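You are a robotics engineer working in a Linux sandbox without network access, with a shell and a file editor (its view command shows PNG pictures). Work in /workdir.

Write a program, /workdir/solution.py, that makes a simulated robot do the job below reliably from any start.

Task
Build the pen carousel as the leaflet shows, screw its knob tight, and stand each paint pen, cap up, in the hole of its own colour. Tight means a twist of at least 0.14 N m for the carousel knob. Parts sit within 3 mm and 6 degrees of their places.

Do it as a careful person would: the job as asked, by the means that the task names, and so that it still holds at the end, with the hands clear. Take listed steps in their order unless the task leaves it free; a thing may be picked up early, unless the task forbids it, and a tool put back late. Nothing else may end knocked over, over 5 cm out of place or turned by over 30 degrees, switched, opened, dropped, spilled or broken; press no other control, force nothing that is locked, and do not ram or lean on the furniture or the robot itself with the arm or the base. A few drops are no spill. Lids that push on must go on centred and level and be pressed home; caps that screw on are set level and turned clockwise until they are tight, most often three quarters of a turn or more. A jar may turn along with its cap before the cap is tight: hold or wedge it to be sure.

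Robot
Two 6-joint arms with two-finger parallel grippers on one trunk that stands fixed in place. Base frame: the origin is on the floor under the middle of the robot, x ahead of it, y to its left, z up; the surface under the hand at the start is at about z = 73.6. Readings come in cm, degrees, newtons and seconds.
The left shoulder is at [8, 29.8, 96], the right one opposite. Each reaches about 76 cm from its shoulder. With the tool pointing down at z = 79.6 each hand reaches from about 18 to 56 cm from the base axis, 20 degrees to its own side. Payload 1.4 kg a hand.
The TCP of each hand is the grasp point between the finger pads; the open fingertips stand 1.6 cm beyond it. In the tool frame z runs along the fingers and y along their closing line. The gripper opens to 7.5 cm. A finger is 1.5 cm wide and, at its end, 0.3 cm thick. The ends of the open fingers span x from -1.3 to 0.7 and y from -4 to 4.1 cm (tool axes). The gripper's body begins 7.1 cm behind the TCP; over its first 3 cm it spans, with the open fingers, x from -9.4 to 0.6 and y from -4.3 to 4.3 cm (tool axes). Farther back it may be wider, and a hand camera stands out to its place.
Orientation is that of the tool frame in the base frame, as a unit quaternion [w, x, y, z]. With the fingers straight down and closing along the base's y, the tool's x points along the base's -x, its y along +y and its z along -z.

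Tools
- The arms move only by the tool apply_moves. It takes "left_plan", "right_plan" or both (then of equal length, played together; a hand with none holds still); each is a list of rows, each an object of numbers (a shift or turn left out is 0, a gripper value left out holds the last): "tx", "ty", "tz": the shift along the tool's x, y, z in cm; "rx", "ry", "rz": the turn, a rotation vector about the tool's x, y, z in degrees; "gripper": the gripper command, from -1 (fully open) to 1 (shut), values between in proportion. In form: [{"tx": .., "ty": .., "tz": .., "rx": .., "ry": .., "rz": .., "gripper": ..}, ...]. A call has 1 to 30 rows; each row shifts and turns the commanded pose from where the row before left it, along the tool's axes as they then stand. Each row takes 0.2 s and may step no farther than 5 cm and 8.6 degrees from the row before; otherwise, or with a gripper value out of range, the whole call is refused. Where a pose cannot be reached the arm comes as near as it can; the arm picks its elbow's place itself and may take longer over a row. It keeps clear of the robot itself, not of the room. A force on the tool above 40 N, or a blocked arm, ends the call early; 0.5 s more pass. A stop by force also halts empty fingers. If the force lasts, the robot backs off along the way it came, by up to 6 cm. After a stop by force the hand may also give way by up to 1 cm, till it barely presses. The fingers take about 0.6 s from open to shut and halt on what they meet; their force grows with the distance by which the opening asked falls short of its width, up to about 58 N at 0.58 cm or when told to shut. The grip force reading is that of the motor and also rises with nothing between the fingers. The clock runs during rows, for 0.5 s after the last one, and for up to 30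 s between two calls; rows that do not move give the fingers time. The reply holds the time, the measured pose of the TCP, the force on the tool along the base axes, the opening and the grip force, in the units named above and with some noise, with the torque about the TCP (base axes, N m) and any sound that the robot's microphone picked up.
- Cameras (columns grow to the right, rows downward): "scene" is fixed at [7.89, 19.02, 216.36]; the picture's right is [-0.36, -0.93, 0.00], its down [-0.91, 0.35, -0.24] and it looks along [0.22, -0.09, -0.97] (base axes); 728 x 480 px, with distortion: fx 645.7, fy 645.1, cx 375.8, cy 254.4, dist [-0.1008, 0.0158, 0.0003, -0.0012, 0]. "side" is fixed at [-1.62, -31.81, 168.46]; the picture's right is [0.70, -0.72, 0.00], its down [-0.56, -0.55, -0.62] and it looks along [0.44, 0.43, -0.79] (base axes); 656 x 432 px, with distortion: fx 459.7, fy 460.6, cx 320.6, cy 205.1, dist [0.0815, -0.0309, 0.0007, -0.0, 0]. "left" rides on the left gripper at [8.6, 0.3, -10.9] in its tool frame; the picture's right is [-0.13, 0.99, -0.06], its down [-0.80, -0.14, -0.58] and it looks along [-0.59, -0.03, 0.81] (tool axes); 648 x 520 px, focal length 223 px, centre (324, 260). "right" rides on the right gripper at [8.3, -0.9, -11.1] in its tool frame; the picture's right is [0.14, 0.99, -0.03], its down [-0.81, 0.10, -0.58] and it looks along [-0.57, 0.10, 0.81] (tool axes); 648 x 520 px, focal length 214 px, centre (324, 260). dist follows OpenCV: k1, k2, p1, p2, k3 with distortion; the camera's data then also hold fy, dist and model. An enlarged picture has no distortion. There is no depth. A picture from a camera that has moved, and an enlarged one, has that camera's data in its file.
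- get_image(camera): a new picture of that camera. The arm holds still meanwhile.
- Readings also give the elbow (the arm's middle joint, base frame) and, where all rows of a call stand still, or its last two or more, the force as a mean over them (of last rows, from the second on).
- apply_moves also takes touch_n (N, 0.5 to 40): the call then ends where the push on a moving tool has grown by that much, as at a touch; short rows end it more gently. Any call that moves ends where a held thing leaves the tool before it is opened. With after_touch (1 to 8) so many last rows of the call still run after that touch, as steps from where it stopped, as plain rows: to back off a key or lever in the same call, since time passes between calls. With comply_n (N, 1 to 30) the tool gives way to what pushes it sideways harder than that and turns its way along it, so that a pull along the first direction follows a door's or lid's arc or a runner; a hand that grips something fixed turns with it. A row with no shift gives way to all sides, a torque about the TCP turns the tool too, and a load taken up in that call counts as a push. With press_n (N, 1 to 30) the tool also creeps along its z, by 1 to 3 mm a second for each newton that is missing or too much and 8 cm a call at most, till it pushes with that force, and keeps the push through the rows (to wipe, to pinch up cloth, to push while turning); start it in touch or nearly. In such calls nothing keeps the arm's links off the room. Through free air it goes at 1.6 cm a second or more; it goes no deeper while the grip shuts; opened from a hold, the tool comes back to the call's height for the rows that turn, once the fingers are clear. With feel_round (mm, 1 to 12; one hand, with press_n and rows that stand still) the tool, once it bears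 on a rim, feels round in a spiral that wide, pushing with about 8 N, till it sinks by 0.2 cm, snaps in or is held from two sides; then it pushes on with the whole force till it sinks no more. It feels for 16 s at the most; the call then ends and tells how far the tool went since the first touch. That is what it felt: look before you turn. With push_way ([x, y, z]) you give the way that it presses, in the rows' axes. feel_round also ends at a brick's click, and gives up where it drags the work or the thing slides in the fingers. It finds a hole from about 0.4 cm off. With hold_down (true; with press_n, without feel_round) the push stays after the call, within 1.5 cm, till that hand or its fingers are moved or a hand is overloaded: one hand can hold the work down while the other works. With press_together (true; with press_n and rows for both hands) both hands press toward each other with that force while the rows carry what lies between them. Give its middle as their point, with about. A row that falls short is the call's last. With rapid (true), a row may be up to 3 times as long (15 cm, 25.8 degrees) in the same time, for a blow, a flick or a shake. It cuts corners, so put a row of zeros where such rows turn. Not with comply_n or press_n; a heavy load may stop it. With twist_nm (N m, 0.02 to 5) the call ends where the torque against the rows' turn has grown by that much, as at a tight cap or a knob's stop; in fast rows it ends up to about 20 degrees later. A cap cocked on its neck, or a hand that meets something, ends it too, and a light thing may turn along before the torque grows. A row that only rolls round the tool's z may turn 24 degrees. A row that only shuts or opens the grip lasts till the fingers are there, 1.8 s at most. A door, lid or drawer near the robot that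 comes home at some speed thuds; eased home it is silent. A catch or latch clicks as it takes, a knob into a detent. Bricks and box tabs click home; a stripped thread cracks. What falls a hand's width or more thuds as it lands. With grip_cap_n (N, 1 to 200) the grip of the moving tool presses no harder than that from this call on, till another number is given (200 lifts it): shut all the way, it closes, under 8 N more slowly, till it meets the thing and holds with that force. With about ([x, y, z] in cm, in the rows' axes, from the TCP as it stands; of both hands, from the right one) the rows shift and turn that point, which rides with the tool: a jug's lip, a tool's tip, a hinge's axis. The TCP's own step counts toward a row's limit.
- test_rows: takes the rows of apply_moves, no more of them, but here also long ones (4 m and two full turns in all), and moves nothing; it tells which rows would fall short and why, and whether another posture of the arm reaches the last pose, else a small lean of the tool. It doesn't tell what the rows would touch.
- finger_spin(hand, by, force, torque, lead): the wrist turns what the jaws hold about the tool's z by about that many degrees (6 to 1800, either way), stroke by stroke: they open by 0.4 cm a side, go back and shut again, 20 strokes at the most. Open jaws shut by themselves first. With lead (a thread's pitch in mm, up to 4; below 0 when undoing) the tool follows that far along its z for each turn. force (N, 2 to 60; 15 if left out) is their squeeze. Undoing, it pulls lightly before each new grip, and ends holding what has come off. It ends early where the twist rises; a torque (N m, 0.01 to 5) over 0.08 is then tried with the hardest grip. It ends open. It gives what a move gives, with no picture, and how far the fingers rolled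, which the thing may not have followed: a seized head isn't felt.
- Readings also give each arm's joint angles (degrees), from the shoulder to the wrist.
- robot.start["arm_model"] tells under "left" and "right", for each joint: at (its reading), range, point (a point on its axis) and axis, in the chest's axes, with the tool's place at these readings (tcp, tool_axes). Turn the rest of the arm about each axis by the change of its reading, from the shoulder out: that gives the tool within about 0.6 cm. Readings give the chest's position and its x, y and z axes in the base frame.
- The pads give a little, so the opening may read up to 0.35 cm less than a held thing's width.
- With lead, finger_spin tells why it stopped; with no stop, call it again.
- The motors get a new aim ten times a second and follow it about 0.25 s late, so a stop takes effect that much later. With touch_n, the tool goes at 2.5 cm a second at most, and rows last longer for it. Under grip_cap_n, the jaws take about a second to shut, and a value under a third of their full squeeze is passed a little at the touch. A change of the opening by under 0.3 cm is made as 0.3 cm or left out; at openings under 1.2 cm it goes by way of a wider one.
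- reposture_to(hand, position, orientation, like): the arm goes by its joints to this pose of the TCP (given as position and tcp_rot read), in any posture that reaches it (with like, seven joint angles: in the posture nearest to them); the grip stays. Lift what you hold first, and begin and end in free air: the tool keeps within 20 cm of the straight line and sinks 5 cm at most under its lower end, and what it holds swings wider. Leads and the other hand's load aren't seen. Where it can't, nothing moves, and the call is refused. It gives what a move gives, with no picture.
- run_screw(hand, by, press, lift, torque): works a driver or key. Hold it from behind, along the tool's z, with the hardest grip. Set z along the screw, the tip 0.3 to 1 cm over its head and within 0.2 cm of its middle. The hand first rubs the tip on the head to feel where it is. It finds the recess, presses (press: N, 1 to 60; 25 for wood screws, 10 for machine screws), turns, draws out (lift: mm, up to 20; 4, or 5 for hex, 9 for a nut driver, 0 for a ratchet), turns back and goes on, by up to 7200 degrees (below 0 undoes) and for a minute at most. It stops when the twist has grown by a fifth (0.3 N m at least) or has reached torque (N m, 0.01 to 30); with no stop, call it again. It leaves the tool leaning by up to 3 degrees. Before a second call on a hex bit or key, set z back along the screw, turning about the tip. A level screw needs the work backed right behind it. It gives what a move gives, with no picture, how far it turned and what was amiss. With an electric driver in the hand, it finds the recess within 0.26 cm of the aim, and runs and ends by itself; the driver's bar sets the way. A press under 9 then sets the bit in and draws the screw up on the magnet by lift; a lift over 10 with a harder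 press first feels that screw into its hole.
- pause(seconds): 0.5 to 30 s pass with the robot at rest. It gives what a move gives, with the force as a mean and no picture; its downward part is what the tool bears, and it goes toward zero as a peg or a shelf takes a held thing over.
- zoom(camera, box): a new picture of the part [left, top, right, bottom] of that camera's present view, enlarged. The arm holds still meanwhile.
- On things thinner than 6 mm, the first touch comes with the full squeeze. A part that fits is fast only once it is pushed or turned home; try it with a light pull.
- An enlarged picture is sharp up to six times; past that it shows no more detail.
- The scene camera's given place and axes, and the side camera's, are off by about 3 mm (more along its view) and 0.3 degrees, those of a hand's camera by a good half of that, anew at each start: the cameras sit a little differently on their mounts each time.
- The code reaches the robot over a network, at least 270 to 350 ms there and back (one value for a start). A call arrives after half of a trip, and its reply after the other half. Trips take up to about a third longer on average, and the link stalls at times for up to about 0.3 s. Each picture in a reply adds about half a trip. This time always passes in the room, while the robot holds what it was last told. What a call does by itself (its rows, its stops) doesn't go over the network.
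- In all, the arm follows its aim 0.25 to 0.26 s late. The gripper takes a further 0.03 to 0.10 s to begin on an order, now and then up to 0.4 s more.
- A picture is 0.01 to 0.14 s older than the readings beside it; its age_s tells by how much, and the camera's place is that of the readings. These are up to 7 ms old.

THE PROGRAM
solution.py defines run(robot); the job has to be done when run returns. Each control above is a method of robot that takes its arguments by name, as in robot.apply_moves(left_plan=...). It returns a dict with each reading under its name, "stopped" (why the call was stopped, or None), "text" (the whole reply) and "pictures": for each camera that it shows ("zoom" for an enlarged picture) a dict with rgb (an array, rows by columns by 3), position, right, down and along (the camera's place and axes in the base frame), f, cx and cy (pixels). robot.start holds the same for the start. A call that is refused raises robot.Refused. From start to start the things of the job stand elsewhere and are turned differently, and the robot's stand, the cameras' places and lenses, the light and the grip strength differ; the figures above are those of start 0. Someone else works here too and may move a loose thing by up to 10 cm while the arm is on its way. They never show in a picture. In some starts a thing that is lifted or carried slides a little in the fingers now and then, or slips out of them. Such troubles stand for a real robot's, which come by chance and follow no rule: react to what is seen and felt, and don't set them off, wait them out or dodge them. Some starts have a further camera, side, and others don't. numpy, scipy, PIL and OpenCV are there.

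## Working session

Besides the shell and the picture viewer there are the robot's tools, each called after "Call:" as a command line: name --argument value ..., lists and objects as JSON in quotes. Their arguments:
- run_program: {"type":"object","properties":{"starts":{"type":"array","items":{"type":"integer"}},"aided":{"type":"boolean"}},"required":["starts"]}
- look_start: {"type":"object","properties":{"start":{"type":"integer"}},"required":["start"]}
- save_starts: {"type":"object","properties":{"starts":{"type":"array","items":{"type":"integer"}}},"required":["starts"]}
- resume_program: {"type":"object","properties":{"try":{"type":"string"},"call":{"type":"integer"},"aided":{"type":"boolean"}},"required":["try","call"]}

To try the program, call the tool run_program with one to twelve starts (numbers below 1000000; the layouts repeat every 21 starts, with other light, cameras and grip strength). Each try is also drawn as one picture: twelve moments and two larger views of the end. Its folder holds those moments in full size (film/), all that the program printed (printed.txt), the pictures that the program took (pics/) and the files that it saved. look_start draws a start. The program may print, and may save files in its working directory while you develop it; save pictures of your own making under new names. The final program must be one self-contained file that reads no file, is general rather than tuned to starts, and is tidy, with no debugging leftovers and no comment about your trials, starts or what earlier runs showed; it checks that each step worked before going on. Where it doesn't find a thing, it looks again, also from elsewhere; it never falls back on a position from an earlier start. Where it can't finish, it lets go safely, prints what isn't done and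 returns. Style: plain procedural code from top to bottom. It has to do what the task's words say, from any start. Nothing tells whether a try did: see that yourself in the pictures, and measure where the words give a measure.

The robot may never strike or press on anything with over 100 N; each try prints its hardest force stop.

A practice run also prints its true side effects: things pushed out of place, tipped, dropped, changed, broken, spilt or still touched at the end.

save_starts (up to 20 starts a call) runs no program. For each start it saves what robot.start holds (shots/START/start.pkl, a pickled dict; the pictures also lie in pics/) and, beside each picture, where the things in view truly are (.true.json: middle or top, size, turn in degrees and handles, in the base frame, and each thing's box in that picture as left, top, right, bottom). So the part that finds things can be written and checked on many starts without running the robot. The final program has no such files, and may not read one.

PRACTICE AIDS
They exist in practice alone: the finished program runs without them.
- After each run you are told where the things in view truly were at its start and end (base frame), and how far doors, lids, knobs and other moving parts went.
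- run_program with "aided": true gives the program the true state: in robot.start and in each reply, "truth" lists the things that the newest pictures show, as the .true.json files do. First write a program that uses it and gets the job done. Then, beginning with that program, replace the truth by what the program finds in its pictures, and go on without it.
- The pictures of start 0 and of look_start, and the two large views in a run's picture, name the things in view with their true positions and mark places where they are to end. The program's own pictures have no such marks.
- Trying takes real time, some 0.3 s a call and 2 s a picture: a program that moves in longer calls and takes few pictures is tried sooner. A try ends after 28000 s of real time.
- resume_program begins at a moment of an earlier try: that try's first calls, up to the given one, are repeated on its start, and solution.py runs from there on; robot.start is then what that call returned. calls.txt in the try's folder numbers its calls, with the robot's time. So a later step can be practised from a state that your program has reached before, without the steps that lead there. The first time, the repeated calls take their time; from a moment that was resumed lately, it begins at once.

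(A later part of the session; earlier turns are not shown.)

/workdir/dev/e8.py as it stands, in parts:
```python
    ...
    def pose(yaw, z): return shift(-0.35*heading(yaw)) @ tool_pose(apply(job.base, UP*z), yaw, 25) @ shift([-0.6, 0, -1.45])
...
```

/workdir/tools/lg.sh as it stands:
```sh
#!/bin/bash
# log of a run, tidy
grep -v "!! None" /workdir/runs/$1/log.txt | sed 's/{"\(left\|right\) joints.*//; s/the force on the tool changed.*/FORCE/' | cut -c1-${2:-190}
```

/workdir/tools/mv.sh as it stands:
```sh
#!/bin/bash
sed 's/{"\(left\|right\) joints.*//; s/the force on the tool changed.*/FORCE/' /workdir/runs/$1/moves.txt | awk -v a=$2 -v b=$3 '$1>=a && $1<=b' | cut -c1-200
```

Call:
run_program --starts '[42,50]' --aided true

```text
start 42: the program ran to its end; ended at 1770 s after 882 calls; force stops 0; side effects: none; picture: runs/020_start42/film.png
truly, at the start (base frame, cm): thrust bearing middle [35.2, 16.2, 75.3], turned 35.0 degrees; pen tray middle [51.8, 28.0, 75.8], turned 15.0 degrees; short spacer middle [34.3, 11.7, 75.5], turned 39.0 degrees; colour wheel middle [47.7, -6.0, 76.1], turned -146.0 degrees; long spacer middle [34.3, 21.0, 76.0], turned 82.0 degrees; nib dish middle [29.8, 27.8, 75.5], turned 86.0 degrees; brass collar middle [33.2, 5.5, 75.3], turned 163.0 degrees; red paint pen middle [57.7, 44.0, 81.9], turned 124.0 degrees; orange paint pen middle [61.7, 41.0, 81.9], turned -54.0 degrees; yellow paint pen middle [53.8, 47.1, 81.9], turned -20.0 degrees; green paint pen middle [40.0, -22.2, 81.9], turned 115.0 degrees; teal paint pen middle [50.9, -23.9, 81.9], turned -70.0 degrees; blue paint pen middle [41.5, -26.9, 81.9], turned 111.0 degrees; purple paint pen middle [50.8, 43.2, 81.9], turned 168.0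 degrees; pink paint pen middle [44.7, -20.7, 81.9], turned -1.0 degrees; brown paint pen middle [54.7, 40.1, 81.9], turned -113.0 degrees
truly, at the end (base frame, cm): thrust bearing middle [46.4, 10.4, 76.8], turned 35.0 degrees; pen tray middle [46.5, 10.5, 78.4], turned -6.0 degrees; short spacer middle [46.5, 10.4, 80.3], turned 16.0 degrees; colour wheel middle [46.5, 10.4, 82.5], turned -130.0 degrees; long spacer middle [46.5, 10.4, 85.2], turned 69.0 degrees; nib dish middle [46.5, 10.4, 87.2], turned 62.0 degrees; brass collar middle [46.5, 10.4, 88.5], turned 171.0 degrees; red paint pen middle [50.9, 6.8, 84.7], turned 54.0 degrees; orange paint pen middle [48.5, 5.1, 84.7], turned -104.0 degrees; yellow paint pen middle [45.6, 4.8, 84.7], turned -70.0 degrees; green paint pen middle [44.0, -9.8, 81.5], turned 132.0 degrees; teal paint pen middle [41.1, 8.4, 84.7], turned -18.0 degrees; blue paint pen middle [40.8, 11.4, 84.7], turned 157.0 degrees; purple paint pen middle [42.2, 14.1, 84.7], turned 115.0 degrees; pink paint pen middle [44.5, 15.8, 84.7], turned 32.0 degrees; brown paint pen middle [47.6, 16.1, 84.7], turned -134.0 degrees
Not done: not in place: green pen

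start 50: the program ran to its end; ended at 1719 s after 862 calls; force stops 0; side effects: none; picture: runs/020_start50/film.png
truly, at the start (base frame, cm): thrust bearing middle [33.1, 7.3, 75.1], turned -1.0 degrees; pen tray middle [49.5, -14.1, 75.6], turned 180.0 degrees; short spacer middle [39.2, -11.0, 75.4], turned 127.0 degrees; colour wheel middle [51.8, 20.3, 75.9], turned 180.0 degrees; long spacer middle [40.5, 12.4, 75.8], turned 117.0 degrees; nib dish middle [27.6, -10.9, 75.4], turned 61.0 degrees; brass collar middle [31.8, -5.3, 75.1], turned 24.0 degrees; red paint pen middle [44.4, -33.3, 81.5], turned 75.0 degrees; orange paint pen middle [47.3, 35.4, 81.5], turned -125.0 degrees; yellow paint pen middle [51.9, 36.9, 81.5], turned -98.0 degrees; green paint pen middle [53.3, 32.3, 81.5], turned -12.0 degrees; teal paint pen middle [48.8, 30.9, 81.5], turned -100.0 degrees; blue paint pen middle [42.8, -28.8, 81.5], turned -38.0 degrees; purple paint pen middle [48.8, -31.7, 81.5], turned -95.0 degrees; pink paint pen middle [47.2, -27.2, 81.5], turned 84.0 degrees; brown paint pen middle [44.3, 29.4, 81.5], turned -64.0 degrees
truly, at the end (base frame, cm): thrust bearing middle [46.1, 1.2, 76.6], turned -3.0 degrees; pen tray middle [46.1, 1.2, 78.1], turned -137.0 degrees; short spacer middle [46.1, 1.2, 79.9], turned -162.0 degrees; colour wheel middle [46.0, 1.2, 82.0], turned -9.0 degrees; long spacer middle [46.1, 1.2, 84.6], turned -58.0 degrees; nib dish middle [46.0, 1.2, 86.6], turned -68.0 degrees; brass collar middle [46.0, 1.2, 87.8], turned -104.0 degrees; red paint pen middle [47.1, 6.8, 84.1], turned -132.0 degrees; orange paint pen middle [51.5, 3.3, 84.1], turned -12.0 degrees; yellow paint pen middle [57.7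, 14.5, 75.2], turned -176.0 degrees; green paint pen middle [51.5, 0.3, 84.1], turned 48.0 degrees; teal paint pen middle [50.6, -2.2, 84.1], turned 35.0 degrees; blue paint pen middle [48.3, -3.8, 84.1], turned 167.0 degrees; purple paint pen middle [48.8, -31.7, 81.5], turned -95.0 degrees; pink paint pen middle [47.2, -27.2, 81.5], turned 84.0 degrees; brown paint pen middle [44.2, 29.4, 81.5], turned -64.0 degrees
solution.py:1227: RuntimeWarning: invalid value encountered in arccos
  above += ((np.degrees(np.arccos(-0.999 * tools[..., 2, 2])) - (50 if name in PENS else 35)) / 35) ** 2
Not done: not in place: yellow pen, purple pen, grey pen, pink pen, white pen, brown pen, black pen
```

```bash
cd /workdir && tools/lg.sh 020_start42 170 | sed -n '1,400p' | awk 'NR<12 || /BRING|done|FAILED|STUCK|UNSEEN|GRIP|NO |SEARCH|twist|tight|BLOCKED|!!/' | head -120
```

```text
[66 v37] bundle miss 0.3 1003
[66 v37] survey True (array([ 46.57,  10.12,  74.91,  -0.06,   0.13, -10.2 ]), np.float64(1.0), array([13.8, 40.8, 19.7, 40.9]), [])
[66 v37] BRING thrust bearing home_sites
[66 v37]  plan ('right', 45, 0.6, 1.0, 'base', array([46.58, 10.13, 76.51]))
[71 v39]   sighted thrust bearing r [0.71 0.75] moved [-0.05  0.01  0.01] [-0.45  0.15  0.01] truth d[ 0.06 -0.23  0.05] tilt 0
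[78 v40]   grip [0.71 0.71 0.71] [16.9 17.4 16.9] moved [0.06 0.05 0.06] [ 0.46 -0.03  0.66] gap 2.83 truth d[-0.01 -0.06  0.11] tilt 1
[80 v41]   grip [0.65 0.64 0.67] [17.1 16.5 17.2] moved [ 0.04  0.04 -0.01] [ 0.92 -0.05  0.83] gap 2.83 truth d[-0.01 -0.01  0.13] tilt 1
[86 v41]   lowered 4 [0.01 0.12 0.01]
[89 v42]   sighted thrust bearing r [0.8] moved [-0.14  0.13 -0.1 ] [ 0.05 -0.3  -0.  ] truth d[-0.06 -0.14  0.12] tilt 0
[89 v42] done thrust bearing tries 1 cpu 30.39 wall 140.24 MB 262
[89 v42] BRING pen tray home_sites
[109 v46]   !! stopped in row 5 (left hand): FORCE
[117 v47] done pen tray tries 1 cpu 32.0 wall 214.24 MB 262
[117 v47] BRING short spacer home_sites
[133 v51]   GRIP [0.62 0.65 0.67] [6.9 8.4 8.1] moved [-0.04 -0.02  0.01] [-1.01  0.1  -0.98] gap 1.88 truth d[ 0.04 -0.27  0.1 ] tilt 0
[137 v51]   !! stopped in row 5 (right hand): FORCE
[145 v52] done short spacer tries 1 cpu 33.45 wall 277.64 MB 262
[145 v52] BRING colour wheel home_sites
[171 v57] done colour wheel tries 1 cpu 35.27 wall 342.37 MB 262
[171 v57] BRING long spacer home_sites
[198 v62] done long spacer tries 1 cpu 36.49 wall 386.49 MB 262
[198 v62] BRING nib dish home_sites
[222 v67] done nib dish tries 1 cpu 37.39 wall 427.02 MB 262
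[222 v67] BRING brass collar home_sites
[245 v72] done brass collar tries 1 cpu 38.52 wall 463.14 MB 262
[245 v72] BRING knob home_sites
[268 v77] done knob tries 1 cpu 39.29 wall 526.17 MB 262
[361 v77]   !! stopped in row 9 (left hand): the torque grew by the amount asked; the commanded pose is now the measured one {'stopped in row 9 (left hand)': 'the torque 
[373 v77]   final twist 0.23 20
[376 v78] tightened True 108
[379 v79] BRING blue pen home_sites
[403 v85] done blue pen tries 1 cpu 41.92 wall 1175.46 MB 262
[403 v85] BRING teal pen home_sites
[423 v90]   STUCK 2 [0.79 1.35 4.26]
[437 v93] done teal pen tries 1 cpu 44.12 wall 1265.06 MB 262
[437 v93] BRING green pen home_sites
[448 v96]   !! stopped in row 15 (right hand): the held thing left the tool; the commanded pose is now the measured one {'heard': 'thud', 'stopped in row 15 (right hand)'
[448 v96]   NO TRAVEL
[451 v97]   UNSEEN green pen r [0.12] moved [ 0.2  -0.11  0.64] [-2.54  0.11  0.01] truth d[-0.87 15.35  4.02] tilt 0
[453 v98]   UNSEEN green pen r [0.] moved [-0.1  -0.08 -0.44] [-0.21  0.76 -0.  ] truth d[-1.16 15.38  2.94] tilt 0
[466 v108]  SEARCH green pen False (array([48.11, 42.71, 76.  ]), array([ 0.77, -0.63,  0.04]), 'truth d[ 9.32 48.23 -5.25] tilt 0')
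[530 v146]  SEARCH green pen True False
[594 v184]  SEARCH green pen True False
[658 v222]  SEARCH green pen True False
[658 v222] FAILED green pen tries 5 cpu 79.01 wall 1523.48 MB 262
[658 v222] BRING orange pen home_sites
[681 v228] done orange pen tries 1 cpu 80.45 wall 1569.18 MB 262
[681 v228] BRING red pen home_sites
[703 v234] done red pen tries 1 cpu 82.02 wall 1619.5 MB 262
[703 v234] BRING yellow pen home_sites
[725 v240] done yellow pen tries 1 cpu 83.45 wall 1669.69 MB 262
[725 v240] BRING grey pen home_sites
[750 v246] done grey pen tries 1 cpu 85.24 wall 1722.28 MB 262
[750 v246] BRING pink pen home_sites
[775 v252] done pink pen tries 1 cpu 87.04 wall 1785.04 MB 262
[775 v252] BRING white pen home_sites
[800 v258] done white pen tries 1 cpu 89.0 wall 1834.86 MB 262
[800 v258] BRING black pen home_sites
[825 v264] done black pen tries 1 cpu 90.82 wall 1890.2 MB 262
[825 v264] BRING brown pen home_sites
[848 v270] done brown pen tries 1 cpu 92.46 wall 1935.54 MB 262
[848 v270] BRING purple pen home_sites
[867 v275]   !! stopped in row 5 (left hand): FORCE
[867 v275]   STUCK 2 [ 1.55 -0.91  4.55]
[880 v278] done purple pen tries 1 cpu 94.56 wall 2012.06 MB 262
```

View /workdir/runs/020_start42/film.png

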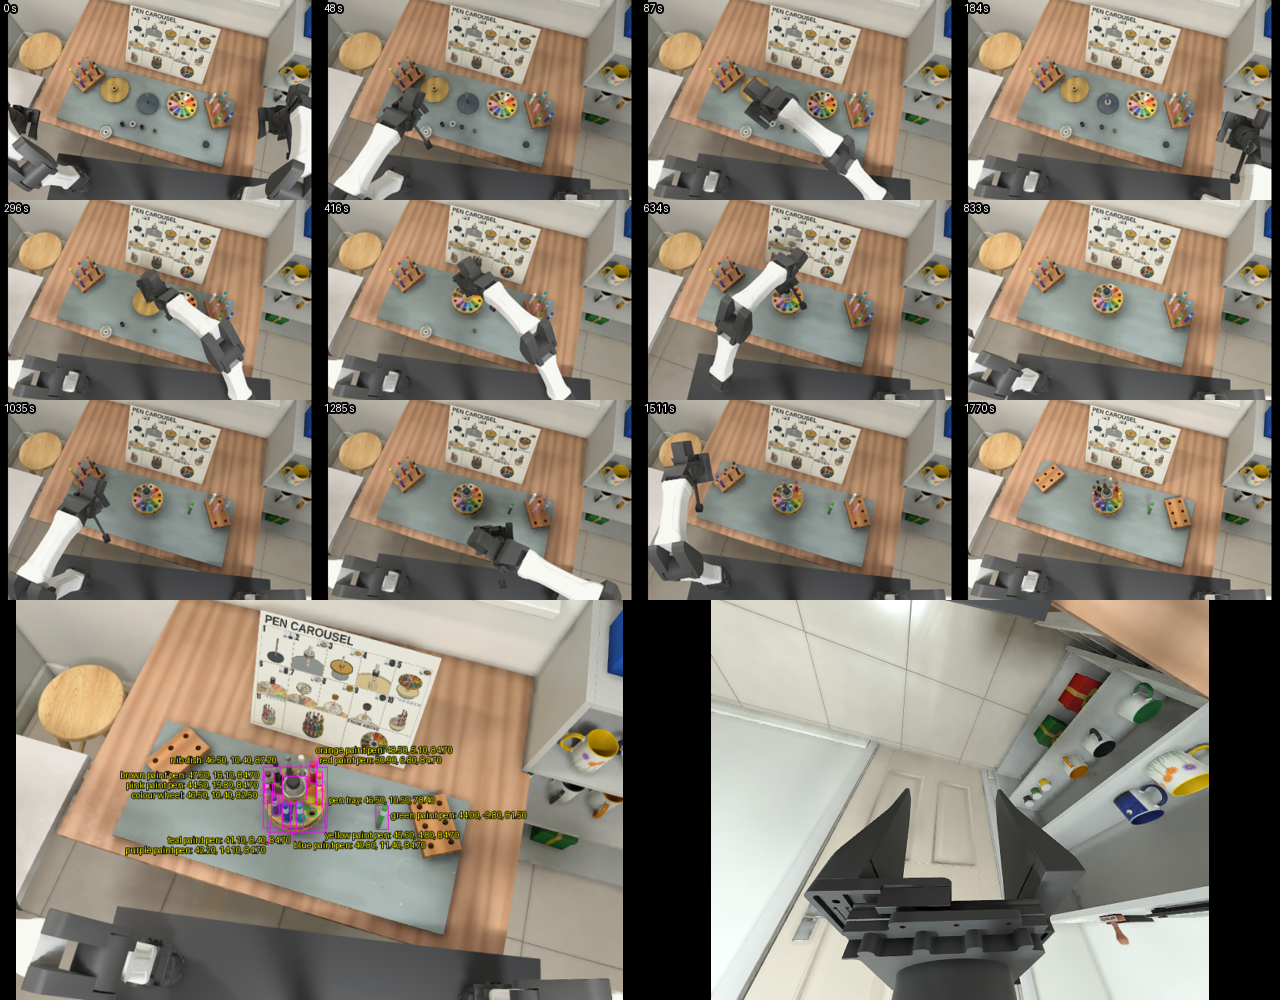

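```bash
cd /workdir && cat > tools/ev.sh <<'EOF'
#!/bin/bash
# notable events of runs
for r in "$@"; do echo "== $r"; /workdir/tools/lg.sh $r 150 | sed 's/; the commanded pose.*//' | awk '/BRING/{b=$4" "$5} /FAILED|STUCK|UNSEEN|NO |SEARCH|twist|tight|BLOCKED|left the tool|END|survey False|blocked|tries [2-9]/{print b": "$0}'; done
EOF
chmod +x tools/ev.sh; tools/ev.sh 020_start50 | head -60; tools/lg.sh 020_start50 | awk '/BRING knob/{f=1} f' | head -90
```

```text
== 020_start50
nib dish: [195 v64]   UNSEEN nib dish l [0.86 0.21] moved [ 0.17  0.04 -0.1 ] [-0.63  0.12 -0.01] truth d[-0.53  0.22 -0.18] tilt 0
nib dish: [195 v64]   NO PICK gap 7.19
nib dish: [207 v74]  SEARCH nib dish False (array([ 26.93, -10.79,  74.28]), array([0.01, 0.01, 1.  ]), 'truth d[-0.66  0.11 -0.35] tilt 0')
nib dish: [229 v79] done nib dish tries 3 cpu 38.54 wall 422.28 MB 255
knob home_sites: [358 v89]   final twist 0.23 20
knob home_sites: [361 v90] tightened True 91
teal pen: [429 v108]   STUCK 2 [ 1.37 -1.01  4.18]
orange pen: [481 v122]   STUCK 2 [ 1.39 -1.08  4.14]
orange pen: [486 v124]   UNSEEN colour wheel l [0.16] moved [ 0.09 -0.07  0.12] [ 0.01 -0.03  3.21] truth d[-0.48  0.09  0.  ] tilt 0
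orange pen: [490 v124]   STUCK 2 [ 1.35 -1.14  4.19]
orange pen: [495 v126]   UNSEEN colour wheel l [0.13] moved [-0.01  0.1   0.04] [-0.    0.01 -0.97] truth d[-0.58  0.26 -0.08] tilt 0
orange pen: [499 v126]   STUCK 2 [ 1.42 -1.18  4.2 ]
yellow pen: [528 v134]   STUCK 0 [ 2.05 -1.38 11.72]
yellow pen: [533 v136]   UNSEEN colour wheel l [0.17] moved [ 0.18 -0.07  0.05] [-0.01 -0.04  4.38] truth d[-0.4   0.09 -0.06] tilt 1
yellow pen: [538 v136]   STUCK 2 [ 0.91 -0.9   3.18]
yellow pen: [543 v138]   STUCK 0 [ 1.39 -1.5  11.4 ]
yellow pen: [570 v146]   STUCK 0 [ 0.68 -0.63 12.39]
yellow pen: [581 v148]   STUCK 2 [ 1.2  -0.65  3.76]
yellow pen: [587 v150]   STUCK 0 [ 1.91 -0.7  10.72]
yellow pen: [615 v158]   UNSEEN colour wheel l [0.] moved [ 0.12  0.03 -0.08] [ 0.01  0.   -1.21] truth d[-0.45  0.2  -0.19] tilt 1
yellow pen: [615 v158]   STUCK 0 [ 1.14 -0.55 11.02]
yellow pen: [620 v160]   UNSEEN colour wheel l [0.09] moved [ 0.21 -0.13  0.11] [-0.   -0.    0.17] truth d[-0.37  0.03 -0.  ] tilt 0
yellow pen: [625 v160]   STUCK 2 [ 1.4  -1.    2.25]
yellow pen: [630 v162]   UNSEEN colour wheel l [0.] moved [-0.1   0.15 -0.07] [ 0.02  0.01 -2.22] truth d[-0.67  0.32 -0.18] tilt 0
yellow pen: [635 v162]   STUCK 2 [ 1.31 -1.01  2.26]
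yellow pen: [640 v164]   UNSEEN colour wheel l [0.23] moved [-0.02  0.07  0.01] [ 0.02  0.01 -2.15] truth d[-0.59  0.23 -0.11] tilt 0
yellow pen: [645 v164]   STUCK 2 [ 1.62 -0.9   4.14]
yellow pen: [676 v172]   UNSEEN colour wheel r [0.09] moved [0.19 0.09 0.06] [-0.   -0.    0.06] truth d[-0.39  0.26 -0.05] tilt 0
yellow pen: [676 v172]   STUCK 0 [ 1.67  1.61 10.23]
yellow pen: [681 v174]   UNSEEN colour wheel r [0.15] moved [ 0.01  0.06 -0.03] [-0.04 -0.01  4.46] truth d[-0.57  0.22 -0.14] tilt 0
yellow pen: [685 v174]   STUCK 2 [1.69 1.02 2.32]
yellow pen: [691 v176]   UNSEEN colour wheel r [0.2] moved [-0.06  0.17 -0.1 ] [ 0.02  0.01 -2.01] truth d[-0.63  0.33 -0.21] tilt 0
yellow pen: [695 v176]   STUCK 2 [1.59 0.82 2.29]
yellow pen: [702 v178]   UNSEEN colour wheel r [0.14] moved [-0.02 -0.   -0.1 ] [ 0.04  0.01 -4.41] truth d[-0.6   0.16 -0.21] tilt 0
yellow pen: [706 v178]   STUCK 2 [0.76 0.44 4.36]
yellow pen: [716 v180]   STUCK 2 [2.01 0.13 2.23]
yellow pen: [721 v182]   UNSEEN colour wheel r [0.25] moved [ 0.07  0.12 -0.08] [ 0.03  0.01 -2.96] truth d[-0.5   0.28 -0.19] tilt 0
yellow pen: [744 v188]   UNSEEN colour wheel r [0.22] moved [ 0.03  0.08 -0.02] [-0.01  0.    0.69] truth d[-0.55  0.34 -0.13] tilt 0
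yellow pen: [749 v188]   STUCK 2 [1.51 0.97 2.32]
yellow pen: [754 v190]   UNSEEN colour wheel r [0.] moved [-0.13  0.14  0.03] [-0.02  0.    2.12] truth d[-0.71  0.31 -0.09] tilt 0
yellow pen: [754 v190]   STUCK 0 [ 2.52  1.74 10.76]
yellow pen: [759 v192]   UNSEEN colour wheel r [0.] moved [-0.   -0.01  0.06] [ 0.01 -0.   -0.5 ] truth d[-0.58  0.15 -0.05] tilt 0
yellow pen: [759 v192]   STUCK 0 [ 2.2   1.99 11.09]
yellow pen: [769 v194]   STUCK 2 [1.47 1.33 4.16]
yellow pen: [779 v196]   STUCK 2 [2.29 0.22 2.14]
yellow pen: [816 v204]   STUCK 2 [1.3  1.08 2.23]
yellow pen: [821 v206]   STUCK 0 [ 0.92  2.21 11.41]
yellow pen: [826 v208]   STUCK 0 [ 1.24  1.17 11.05]
yellow pen: [855 v214]   NO TRAVEL
yellow pen: [855 v214]   NO TRAVEL
yellow pen: [855 v214]   NO TRAVEL
yellow pen: [855 v214]   NO TRAVEL
yellow pen: [859 v215]   UNSEEN yellow pen r [0.] moved [ 0.17 -0.03  0.51] [ 0.58 -1.66 -0.  ] truth d[-14.04 -47.38   6.58] tilt 90
yellow pen: [861 v216]   UNSEEN yellow pen r [0.] moved [ 0.04 -0.18  0.09] [-0.05  0.01 -0.  ] truth d[-14.18 -47.53   6.16] tilt 90
yellow pen: [862 v216]   NO TRAVEL
yellow pen: [862 v216]  SEARCH yellow pen False False
yellow pen: [862 v216]   NO TRAVEL
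yellow pen: [862 v216]  SEARCH yellow pen True False
yellow pen: [862 v216]   NO TRAVEL
[249 v84] BRING knob home_sites
[249 v84]  plan ('left', 40, 0.0, 3.0, 'base', array([45.6 ,  1.37, 88.9 ]))
[253 v86]   sighted knob l [0.52 0.56] moved [0.01 0.08 0.06] [-0.28  0.65  0.  ] 
[260 v87]   grip [0.62 0.63 0.61] [12.9 13.  12.2] moved [ 0.07 -0.17  0.22] [ 0.43 -0.4  -0.34] gap 2.77 
[262 v88]   grip [0.58 0.62 0.58] [12.8 12.6 11.4] moved [ 0.05 -0.04 -0.01] [-0.14 -0.24  0.04] gap 2.77 
[264 v88]   lowered 1 [0.08 0.05 0.18]
[270 v89]   sighted knob l [0.56] moved [ 0.   -0.08 -0.13] [0.07 0.05 0.  ] 
[270 v89] done knob tries 1 cpu 40.12 wall 522.05 MB 255
[343 v89]   !! stopped in row 10 (left hand): the torque grew by the amount asked; the commanded pose is now the measured one {'stopped in row 10 (left hand)': 'the torque grew by the amount
[358 v89]   final twist 0.23 20
[361 v90]   sighted knob l [0.53] moved [-0.11  0.13  0.05] [-0.36 -0.89 -0.  ] 
[361 v90] tightened True 91
[364 v91]   sighted colour wheel s [0.73] moved [ 0.14 -0.06 -0.28] [ 0.01  0.01 -1.21] truth d[-0.44  0.2  -0.39] tilt 0
[364 v91]   wheel turned -91.21
[364 v91] BRING red pen home_sites
[364 v91]  plan ('right', 50, 0.0, 2.1, 'colour wheel', array([43.57, -3.86, 77.49]))
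[368 v93]   sighted red pen r [0.74 0.64] moved [ 0.21 -0.15  0.09] [-0.08 -0.39 -0.  ] truth d[-0.61  0.31 -0.14] tilt 0
[374 v94]   sighted colour wheel s [0.73] moved [ 0.15 -0.06 -0.31] [-0.  0. -0.] truth d[-0.43  0.2  -0.43] tilt 0
[374 v94]   wheel turned -0.0
[377 v95]   grip [0.83 0.84 0.83] [25.9 25.6 25.6] moved [0.13 0.08 0.04] [-0.11  0.72 -0.61] gap 1.12 truth d[-0.41  0.36 -0.19] tilt 1
[379 v96]   grip [0.78 0.8  0.79] [24.  24.9 24.4] moved [ 0.01  0.   -0.01] [0.53 0.21 0.46] gap 1.12 truth d[-0.4   0.28 -0.22] tilt 0
[379 v96]   sighted colour wheel r [0.66] moved [0.03 0.06 0.02] [ 0.   -0.    0.05] truth d[-0.55  0.32 -0.1 ] tilt 0
[384 v96]   lowered 3 [ 0.03 -0.03  0.03]
[387 v97]   sighted red pen r [0.72] moved [ 0.04  0.08 -0.1 ] [ 0.06  0.53 -0.  ] truth d[-0.61  0.33 -0.22] tilt 0
[387 v97] done red pen tries 1 cpu 42.8 wall 1141.63 MB 255
[387 v97] BRING blue pen home_sites
[387 v97]  plan ('right', 50, 0.0, 3.0, 'colour wheel', array([44.52,  6.83, 77.47]))
[391 v99]   sighted blue pen r [0.83 0.66] moved [-0.13 -0.29  0.11] [ 0.22  1.2  -0.  ] truth d[-0.85  0.23 -0.1 ] tilt 0
[397 v100]   sighted colour wheel s [0.72] moved [ 0.15 -0.06 -0.29] [ 0.   -0.    0.39] truth d[-0.43  0.2  -0.41] tilt 0
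[397 v100]   wheel turned 0.39
[399 v101]   grip [0.86 0.84 0.86] [26.6 25.8 27.4] moved [ 0.5   0.36 -0.01] [-1.   -0.79 -1.16] gap 1.12 truth d[-0.4   0.28 -0.23] tilt 1
[401 v102]   grip [0.86 0.86 0.86] [26.1 26.1 25.9] moved [ 0.03 -0.01 -0.01] [-0.59  0.05 -0.47] gap 1.12 truth d[-0.39  0.21 -0.2 ] tilt 0
[401 v102]   sighted colour wheel r [0.56] moved [ 0.08 -0.03  0.03] [-0.    0.   -0.01] truth d[-0.5   0.23 -0.08] tilt 0
[406 v102]   lowered 3 [ 0.   -0.05  0.01]
[409 v103]   sighted blue pen r [0.74] moved [-0.06  0.06 -0.1 ] [-0.06  0.49 -0.01] truth d[-0.61  0.29 -0.25] tilt 0
[409 v103] done blue pen tries 1 cpu 44.21 wall 1192.24 MB 255
[409 v103] BRING teal pen home_sites
[409 v103]  plan ('left', 50, 0.1, 1.0, 'colour wheel', array([41.88,  5.59, 77.49]))
[416 v105]   sighted teal pen l [0.75 0.73] moved [-0.45 -0.02  0.09] [0.32 0.98 0.  ] truth d[-0.96  0.21 -0.27] tilt 0
[422 v106]   sighted colour wheel s [0.71] moved [ 0.14 -0.06 -0.29] [ 0.   -0.    0.45] truth d[-0.43  0.21 -0.41] tilt 0
[422 v106]   wheel turned 0.45
[424 v107]   grip [0.69 0.7  0.7 ] [22.3 23.8 24. ] moved [ 0.15 -0.22  0.02] [0.87 0.96 0.65] gap 1.09 truth d[-0.55  0.3  -0.21] tilt 2
[426 v108]   grip [0.63 0.61 0.64] [20.2 20.4 22.1] moved [ 0.03 -0.01 -0.01] [1.29 0.07 0.92] gap 1.09 truth d[-0.53  0.3  -0.27] tilt 2
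[426 v108]   sighted colour wheel l [0.67] moved [ 0. -0. -0.] [-0.    0.   -0.12] truth d[-0.57  0.26 -0.12] tilt 0
[429 v108]   STUCK 2 [ 1.37 -1.01  4.18]
[432 v109]   grip [0.72 0.72 0.73] [23.2 22.8 24. ] moved [-0.21  0.14  0.04] [-0.26  0.33 -0.51] gap 1.09 truth d[-0.46  0.16 -0.24] tilt 1
[434 v110]   grip [0.71 0.7  0.69] [23.7 23.4 22.9] moved [0.   0.02 0.  ] [-1.39  0.07 -0.88] gap 1.09 truth d[-0.52  0.23 -0.28] tilt 0
[434 v110]   sighted colour wheel l [0.66] moved [-0.04 -0.06 -0.05] [-0.    0.   -0.36] truth d[-0.61  0.2  -0.17] tilt 0
[439 v110]   lowered 3 [ 0.07 -0.05  0.03]
[442 v111]   sighted teal pen l [0.71] moved [-0.02  0.02 -0.06] [ 0.   -0.78 -0.  ] truth d[-0.67  0.32 -0.18] tilt 0
[442 v111] done teal pen tries 1 cpu 46.48 wall 1284.2 MB 255
[442 v111] BRING green pen home_sites
[442 v111]  plan ('left', 55, 0.0, 1.4, 'colour wheel', array([40.25,  3.23, 77.51]))
[446 v113]   sighted green pen l [0.74 0.69] moved [-0.49  0.04  0.09] [0.66 1.   0.01] truth d[-0.94  0.28 -0.31] tilt 0
[452 v114]   sighted colour wheel s [0.71] moved [ 0.15 -0.08 -0.31] [ 0.   -0.    0.25] truth d[-0.42  0.19 -0.42] tilt 0
[452 v114]   wheel turned 0.25
[454 v115]   grip [0.65 0.64 0.66] [22.1 22.8 22.5] moved [ 0.59 -0.36  0.1 ] [ 1.31 -1.59  0.37] gap 1.12 truth d[-0.47  0.3  -0.22] tilt 1
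[456 v116]   grip [0.67 0.69 0.68] [23.2 24.1 23.1] moved [ 0.02 -0.   -0.01] [-0.79  0.18 -0.5 ] gap 1.12 truth d[-0.44  0.3  -0.26] tilt 0
[456 v116]   sighted colour wheel l [0.6] moved [ 0.06  0.01 -0.04] [-0.    0.   -0.04] truth d[-0.52  0.28 -0.16] tilt 0
[461 v116]   lowered 3 [-0.03 -0.2  -0.09]
[464 v117]   sighted green pen l [0.64] moved [ 0.03 -0.06 -0.08] [-0.02 -0.37 -0.  ] truth d[-0.56  0.26 -0.18] tilt 0
[464 v117] done green pen tries 1 cpu 47.87 wall 1335.17 MB 255
[464 v117] BRING orange pen home_sites
[464 v117]  plan ('left', 50, 0.0, 1.0, 'colour wheel', array([41.26, -2.25, 77.51]))
[468 v119]   sighted orange pen l [0.74 0.71] moved [-0.44  0.01  0.07] [ 0.33  1.28 -0.  ] truth d[-0.96  0.3  -0.27] tilt 0
[474 v120]   sighted colour wheel s [0.7] moved [ 0.15 -0.08 -0.3 ] [ 0.   -0.    0.42] truth d[-0.42  0.18 -0.42] tilt 0
[474 v120]   wheel turned 0.42
[476 v121]   grip [0.64 0.63 0.63] [21.8 21.3 21.9] moved [ 0.16 -0.05 -0.05] [ 1.33 -0.75  1.15] gap 1.12 truth d[-0.69  0.67 -0.23] tilt 2
[478 v122]   grip [0.7  0.63 0.7 ] [22.3 22.8 24.3] moved [ 0.02  0.01 -0.01] [-1.44  0.   -1.14] gap 1.12 truth d[-0.7   0.59 -0.22] tilt 2
[478 v122]   sighted colour wheel l [0.54] moved [ 0.09  0.   -0.04] [-0.    0.   -0.13] truth d[-0.49  0.26 -0.15] tilt 0
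[481 v122]   STUCK 2 [ 1.39 -1.08  4.14]
[484 v123]   grip [0.65 0.66 0.65] [22.2 22.8 22.5] moved [ 0.39 -0.54 -0.03] [ 0.36 -0.99  0.4 ] gap 1.12 truth d[-0.34  0.17 -0.19] tilt 2
[486 v124]   grip [0.6  0.67 0.69] [21.3 21.9 22.3] moved [ 0.02  0.06 -0.  ] [0.11 0.18 0.17] gap 1.12 truth d[-0.44  0.09 -0.26] tilt 1
[486 v124]   UNSEEN colour wheel l [0.16] moved [ 0.09 -0.07  0.12] [ 0.01 -0.03  3.21] truth d[-0.48  0.09  0.  ] tilt 0
[490 v124]   STUCK 2 [ 1.35 -1.14  4.19]
[493 v125]   grip [0.67 0.66 0.68] [24.6 23.6 24. ] moved [-0.07 -0.01  0.04] [-0.76 -0.93 -1.11] gap 1.12 truth d[-0.54  0.22 -0.21] tilt 1
[495 v126]   grip [0.58 0.58 0.58] [20.6 19.5 18.9] moved [-0.02  0.05 -0.01] [-0.69 -0.07 -0.56] gap 1.12 truth d[-0.56  0.34 -0.24] tilt 0
[495 v126]   UNSEEN colour wheel l [0.13] moved [-0.01  0.1   0.04] [-0.    0.01 -0.97] truth d[-0.58  0.26 -0.08] tilt 0
[499 v126]   STUCK 2 [ 1.42 -1.18  4.2 ]
[502 v127]   grip [0.64 0.63 0.71] [21.6 21.3 24. ] moved [ 0.05 -0.03 -0.02] [-0.74  0.54 -0.29] gap 1.12 truth d[-0.48  0.25 -0.18] tilt 1
[504 v128]   grip [0.59 0.59 0.58] [20.6 20.4 20.1] moved [ 0.01 -0.02 -0.02] [1.42 0.12 1.26] gap 1.12 truth d[-0.41  0.26 -0.21] tilt 0
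[504 v128]   sighted colour wheel l [0.33] moved [0.12 0.17 0.02] [ 0.01 -0.02  1.9 ] truth d[-0.45  0.33 -0.09] tilt 0
[510 v128]   lowered 3 [ 0.04 -0.19  0.02]
[513 v129]   sighted orange pen l [0.54] moved [-0.01 -0.09 -0.07] [0.48 0.01 0.01] truth d[-0.64  0.11 -0.18] tilt 0
[513 v129] done orange pen tries 1 cpu 51.19 wall 1519.4 MB 255
[513 v129] BRING yellow pen home_sites
[513 v129]  plan ('left', 35, 0.1, 3.0, 'colour wheel', array([40.06,  0.13, 77.52]))
[517 v131]   sighted yellow pen l [0.67 0.65] moved [-0.13 -0.09  0.06] [-0.22 -0.78 -0.  ] truth d[-0.59  0.21 -0.32] tilt 0
[524 v132]   sighted colour wheel s [0.7] moved [ 0.17 -0.01 -0.28] [ 0.   -0.01  0.82] truth d[-0.41  0.15 -0.4 ] tilt 0
[524 v132]   wheel turned 30.82
```

View /workdir/runs/020_start50/film.png

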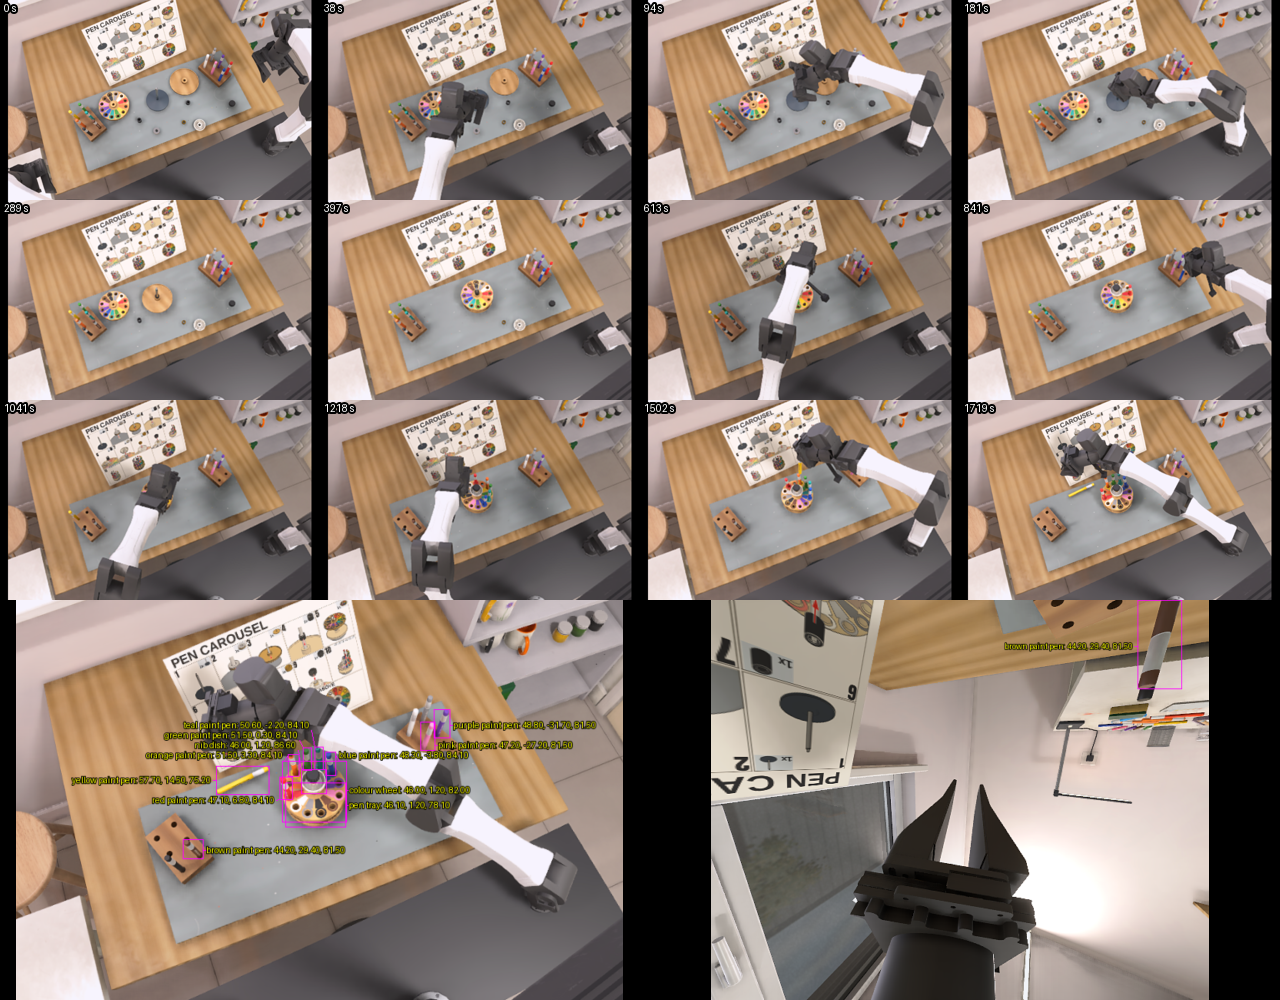

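```bash
cd /workdir && tools/mv.sh 020_start50 425 439; echo; tools/mv.sh 020_start50 477 481; echo; tools/mv.sh 020_start42 418 423; tools/lg.sh 020_start42 | awk '/BRING teal/{f=1} /BRING green/{f=0} f';  tools/mv.sh 020_start42 862 867; tools/lg.sh 020_start42 | awk '/BRING purple/{f=1} f'
```

```text
425 l 11 {'touch_n': 6} [41.8, 5.78, 97.28] lag [ 0.1  -0.16 -0.13] F [-0.3, -0.1, 0.6] M [0.0, -0.02, 0.01] gap 1.09 19.5   
427 l 3 {'touch_n': 6} [41.97, 5.55, 96.14] lag [ 0.05 -0.04 -0.02] F [-1.4, 0.6, -0.1] M [0.02, 0.0, -0.01] gap 1.09 19.3 [-0.02 -0.12  0.14]  
428 l 3 {'touch_n': 5} [42.16, 5.41, 95.55] lag [-0.14  0.09 -0.33] F [-0.2, -0.3, 0.8] M [0.03, 0.02, -0.02] gap 1.09 19.4 [ 0.35 -0.25  4.37]  
429 l 5 {'touch_n': 5} [42.69, 4.97, 95.34] lag [-0.68  0.49 -1.94] F [-1.3, 0.8, 3.4] M [-0.03, 0.1, 0.02] gap 1.09 19.0 [ 1.37 -1.01  4.18]  
430 l 2  [42.23, 5.26, 95.49] lag [-0.23  0.24 -0.07] F [-0.7, 0.7, -0.2] M [-0.02, -0.04, -0.03] gap 1.09 19.4   
431 l 8  [41.76, 5.94, 106.44] lag [-0.08 -0.18  0.13] F [0.5, 0.4, 0.4] M [0.04, 0.02, -0.02] gap 1.09 18.6   
433 l 11 {'touch_n': 6} [41.72, 5.65, 97.29] lag [ 0.21 -0.17 -0.15] F [0.7, 0.3, -0.2] M [0.02, -0.03, -0.01] gap 1.09 19.1   
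435 l 3 {'touch_n': 6} [41.99, 5.21, 96.2] lag [ 0.1  -0.   -0.12] F [1.7, 0.4, -0.1] M [0.04, 0.03, -0.02] gap 1.09 19.0 [ 0.   -0.13  0.25]  
436 l 1 {'touch_n': 6} [42.0, 5.36, 96.0] lag [ 0.09 -0.05 -0.12] F [0.3, 0.3, -0.2] M [0.0, 0.01, -0.01] gap 1.09 18.7 [0.   0.03 0.06]  
437 l 3 {'touch_n': 5} [42.01, 5.24, 95.18] lag [ 0.08  0.06 -0.2 ] F [-0.2, 0.2, 1.0] M [0.01, 0.0, 0.02] gap 1.09 18.7 [ 0.05 -0.13  4.06]  
438 l 5 {'touch_n': 5} [41.97, 5.27, 93.25] lag [ 0.11  0.   -0.08] F [0.4, -0.2, 0.6] M [-0.01, 0.01, 0.03] gap 1.09 19.3 [ 0.04 -0.02  2.14]  
439 l 6 {'touch_n': 5} [42.02, 5.2, 91.13] lag [ 0.05  0.03 -0.11] F [-0.3, -0.4, 1.4] M [0.01, -0.01, -0.01] gap 1.09 19.0 [ 0.07 -0.05  0.03]  

477 l 11 {'touch_n': 6} [41.54, -2.66, 97.73] lag [-0.02 -0.14 -0.29] F [-0.5, -0.4, 1.2] M [-0.01, 0.02, 0.0] gap 1.12 19.3   
479 l 3 {'touch_n': 6} [41.52, -2.84, 96.41] lag [-0.02 -0.09 -0.13] F [0.6, 0.3, -0.8] M [0.0, 0.01, 0.03] gap 1.12 19.1 [-0.06 -0.04  0.15]  
480 l 3 {'touch_n': 5} [41.7, -2.9, 95.88] lag [-0.2  -0.05 -0.51] F [1.1, -0.1, 1.0] M [0.0, 0.02, -0.01] gap 1.12 19.1 [ 0.23 -0.16  4.44]  
481 l 5 {'touch_n': 5} [42.39, -3.38, 95.59] lag [-0.9   0.39 -2.03] F [-1.2, 1.5, 3.5] M [0.1, 0.07, 0.04] gap 1.12 18.9 [ 1.4  -1.07  4.14]  

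419 r 3 {'touch_n': 6} [40.99, 7.79, 96.67] lag [ 0.31 -0.2  -0.54] F [0.0, 0.0, 0.2] M [-0.01, 0.01, 0.02] gap 1.18 21.9 [-0.14  0.15  0.54]  
420 r 1 {'touch_n': 6} [41.18, 7.66, 96.19] lag [ 0.29 -0.23 -0.49] F [-0.5, -0.9, -0.2] M [-0.01, 0.0, 0.0] gap 1.18 21.5 [-0.02  0.07  0.07]  
421 r 1 {'touch_n': 6} [41.24, 7.57, 96.11] lag [ 0.28 -0.25 -0.47] F [-0.7, 0.4, -0.6] M [0.01, -0.01, -0.04] gap 1.18 21.8 [-0.02  0.04 -0.01]  
422 r 3 {'touch_n': 5} [41.35, 7.64, 95.51] lag [ 0.17 -0.3  -0.76] F [0.6, -0.4, 0.6] M [-0.04, 0.03, 0.01] gap 1.18 21.3 [0.17 0.14 4.39]  
423 r 5 {'touch_n': 5} [41.71, 8.32, 95.35] lag [-0.2  -0.94 -2.4 ] F [-0.1, -0.5, 4.1] M [-0.08, 0.08, 0.01] gap 1.18 22.1 [0.79 1.35 4.26]  
[403 v85] BRING teal pen home_sites
[403 v85]  plan ('right', 45, 0.0, 1.4, 'colour wheel', array([41.22,  7.96, 78.13]))
[407 v87]   sighted teal pen r [0.73 0.63] moved [-0.08 -0.    0.01] [ 0.06  1.72 -0.01] truth d[-0.31 -0.3   0.14] tilt 0
[414 v88]   sighted colour wheel s [0.73] moved [ 0.17  0.02 -0.24] [-0.   -0.    0.92] truth d[ 0.26 -0.25 -0.03] tilt 0
[414 v88]   wheel turned 0.92
[416 v89]   grip [0.63 0.72 0.75] [23.2 22.9 24.9] moved [0.1  0.03 0.1 ] [-0.52  0.9  -0.94] gap 1.18 truth d[ 0.03 -0.43  0.1 ] tilt 2
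[418 v90]   grip [0.62 0.66 0.67] [21.9 21.4 22.3] moved [-0.06 -0.07 -0.01] [-0.92  0.1  -0.62] gap 1.18 truth d[ 0.03 -0.66  0.13] tilt 2
[418 v90]   sighted colour wheel r [0.58] moved [ 0.1  -0.07  0.05] [ 0.    0.   -0.06] truth d[ 0.19 -0.34  0.26] tilt 0
[423 v90]   STUCK 2 [0.79 1.35 4.26]
[427 v91]   grip [0.74 0.72 0.73] [25.2 24.4 24.4] moved [-0.    0.05  0.02] [0.68 0.87 0.83] gap 1.18 truth d[ 0.17 -0.08  0.17] tilt 1
[429 v92]   grip [0.71 0.71 0.72] [25.8 25.1 24.4] moved [ 0.02 -0.02 -0.02] [-0.19  0.12 -0.38] gap 1.18 truth d[ 0.2  -0.17  0.1 ] tilt 1
[429 v92]   sighted colour wheel r [0.58] moved [ 0.1  -0.02  0.03] [ 0.    0.01 -3.19] truth d[ 0.2  -0.39  0.24] tilt 0
[434 v92]   lowered 3 [0.02 0.11 0.02]
[437 v93]   sighted teal pen r [0.66] moved [ 0.06  0.08 -0.13] [-0.    0.33  0.  ] truth d[ 0.01 -0.14  0.05] tilt 0
[437 v93] done teal pen tries 1 cpu 44.12 wall 1265.06 MB 262
863 l 3 {'touch_n': 6} [42.02, 14.71, 95.41] lag [-0.08 -0.2  -0.26] F [-0.5, -0.9, -0.4] M [0.0, 0.03, -0.02] gap 1.15 21.8 [-0.    0.11  0.26]  
864 l 1 {'touch_n': 6} [42.0, 14.71, 95.33] lag [-0.06 -0.29 -0.38] F [1.5, 0.3, 0.5] M [0.0, -0.02, -0.01] gap 1.15 21.2 [-0.01  0.13  0.18]  
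865 l 1 {'touch_n': 6} [42.03, 14.53, 95.1] lag [-0.08 -0.21 -0.3 ] F [0.0, 0.3, 0.9] M [0.0, 0.01, -0.05] gap 1.15 22.2 [ 0.01 -0.08 -0.05]  
866 l 3 {'touch_n': 5} [42.17, 14.45, 94.64] lag [-0.24 -0.12 -0.73] F [-0.6, -0.4, 1.6] M [-0.01, 0.09, -0.02] gap 1.15 21.6 [ 0.3  -0.19  4.5 ]  
867 l 5 {'touch_n': 5} [42.83, 14.13, 94.59] lag [-0.94  0.21 -2.47] F [-0.3, 0.6, 0.3] M [-0.02, -0.02, 0.02] gap 1.15 21.4 [ 1.57 -0.87  4.55] stopped in row 5 (left hand): FORCE
[848 v270] BRING purple pen home_sites
[848 v270]  plan ('left', 50, 0.0, 3.0, 'colour wheel', array([42.13, 13.82, 78.12]))
[852 v272]   sighted purple pen l [0.74 0.85] moved [-0.11 -0.13  0.05] [ 1.17 -0.73 -0.01] truth d[ 0.14 -0.57  0.13] tilt 0
[858 v273]   sighted colour wheel s [0.68] moved [ 0.16  0.02 -0.23] [ 0.   0.  -1.1] truth d[ 0.25 -0.25 -0.02] tilt 0
[858 v273]   wheel turned -1.1
[860 v274]   grip [0.7  0.68 0.69] [22.2 23.6 24.9] moved [-0.01  0.23  0.  ] [0.45 1.2  0.67] gap 1.15 truth d[-0.17  0.01  0.08] tilt 1
[862 v275]   grip [0.64 0.64 0.6 ] [21.3 22.3 23.2] moved [-0.02  0.05  0.  ] [-1.21  0.08 -0.95] gap 1.15 truth d[-0.05  0.01  0.06] tilt 2
[862 v275]   sighted colour wheel l [0.59] moved [ 0.16 -0.14 -0.04] [-0.   -0.    0.02] truth d[ 0.26 -0.41  0.17] tilt 0
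[867 v275]   !! stopped in row 5 (left hand): FORCE
[867 v275]   STUCK 2 [ 1.55 -0.91  4.55]
[870 v276]   grip [0.69 0.69 0.75] [23.2 23.2 25.1] moved [-0.16 -0.    0.06] [ 1.03 -0.79  0.26] gap 1.15 truth d[-0.02 -0.19  0.1 ] tilt 2
[872 v277]   grip [0.65 0.65 0.67] [22.5 22.2 23.2] moved [ 0.04 -0.   -0.02] [0.12 0.09 0.33] gap 1.15 truth d[ 0.16 -0.19  0.07] tilt 3
[872 v277]   sighted colour wheel l [0.56] moved [ 0.26 -0.03 -0.01] [-0.   -0.    0.45] truth d[ 0.35 -0.3   0.2 ] tilt 0
[877 v277]   lowered 3 [-0.07 -0.   -0.05]
[880 v278]   sighted purple pen l [0.71] moved [-0.07  0.09  0.03] [ 2.04 -1.35  0.04] truth d[-0.08 -0.13  0.21] tilt 2
[880 v278] done purple pen tries 1 cpu 94.56 wall 2012.06 MB 262
[880 v278] END not in place: green pen
```

```bash
cd /workdir/tools && cat sv.py && export OPENBLAS_NUM_THREADS=1 && python3 sv.py 020_start50 3 0.8 95-96 107-108 121-122
```

```text
from off import *
V=views_of(sys.argv[1]);I=[]
for a in sys.argv[4:]:
    I+=list(range(int(a.split('-')[0]),int(a.split('-')[-1])+1))
ims=[]
for i in I:
    im=B(V[i]);im=np.ascontiguousarray(im[::-1,::-1]) if V[i].camera in SIDE else im
    cv2.putText(im,f'{i} {V[i].camera[0]}',(5,40),0,1.3,(0,0,255),3);ims.append(cv2.resize(im,(648,520)))
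mont(ims,'../v/a.png',int(sys.argv[2]),float(sys.argv[3]))
```

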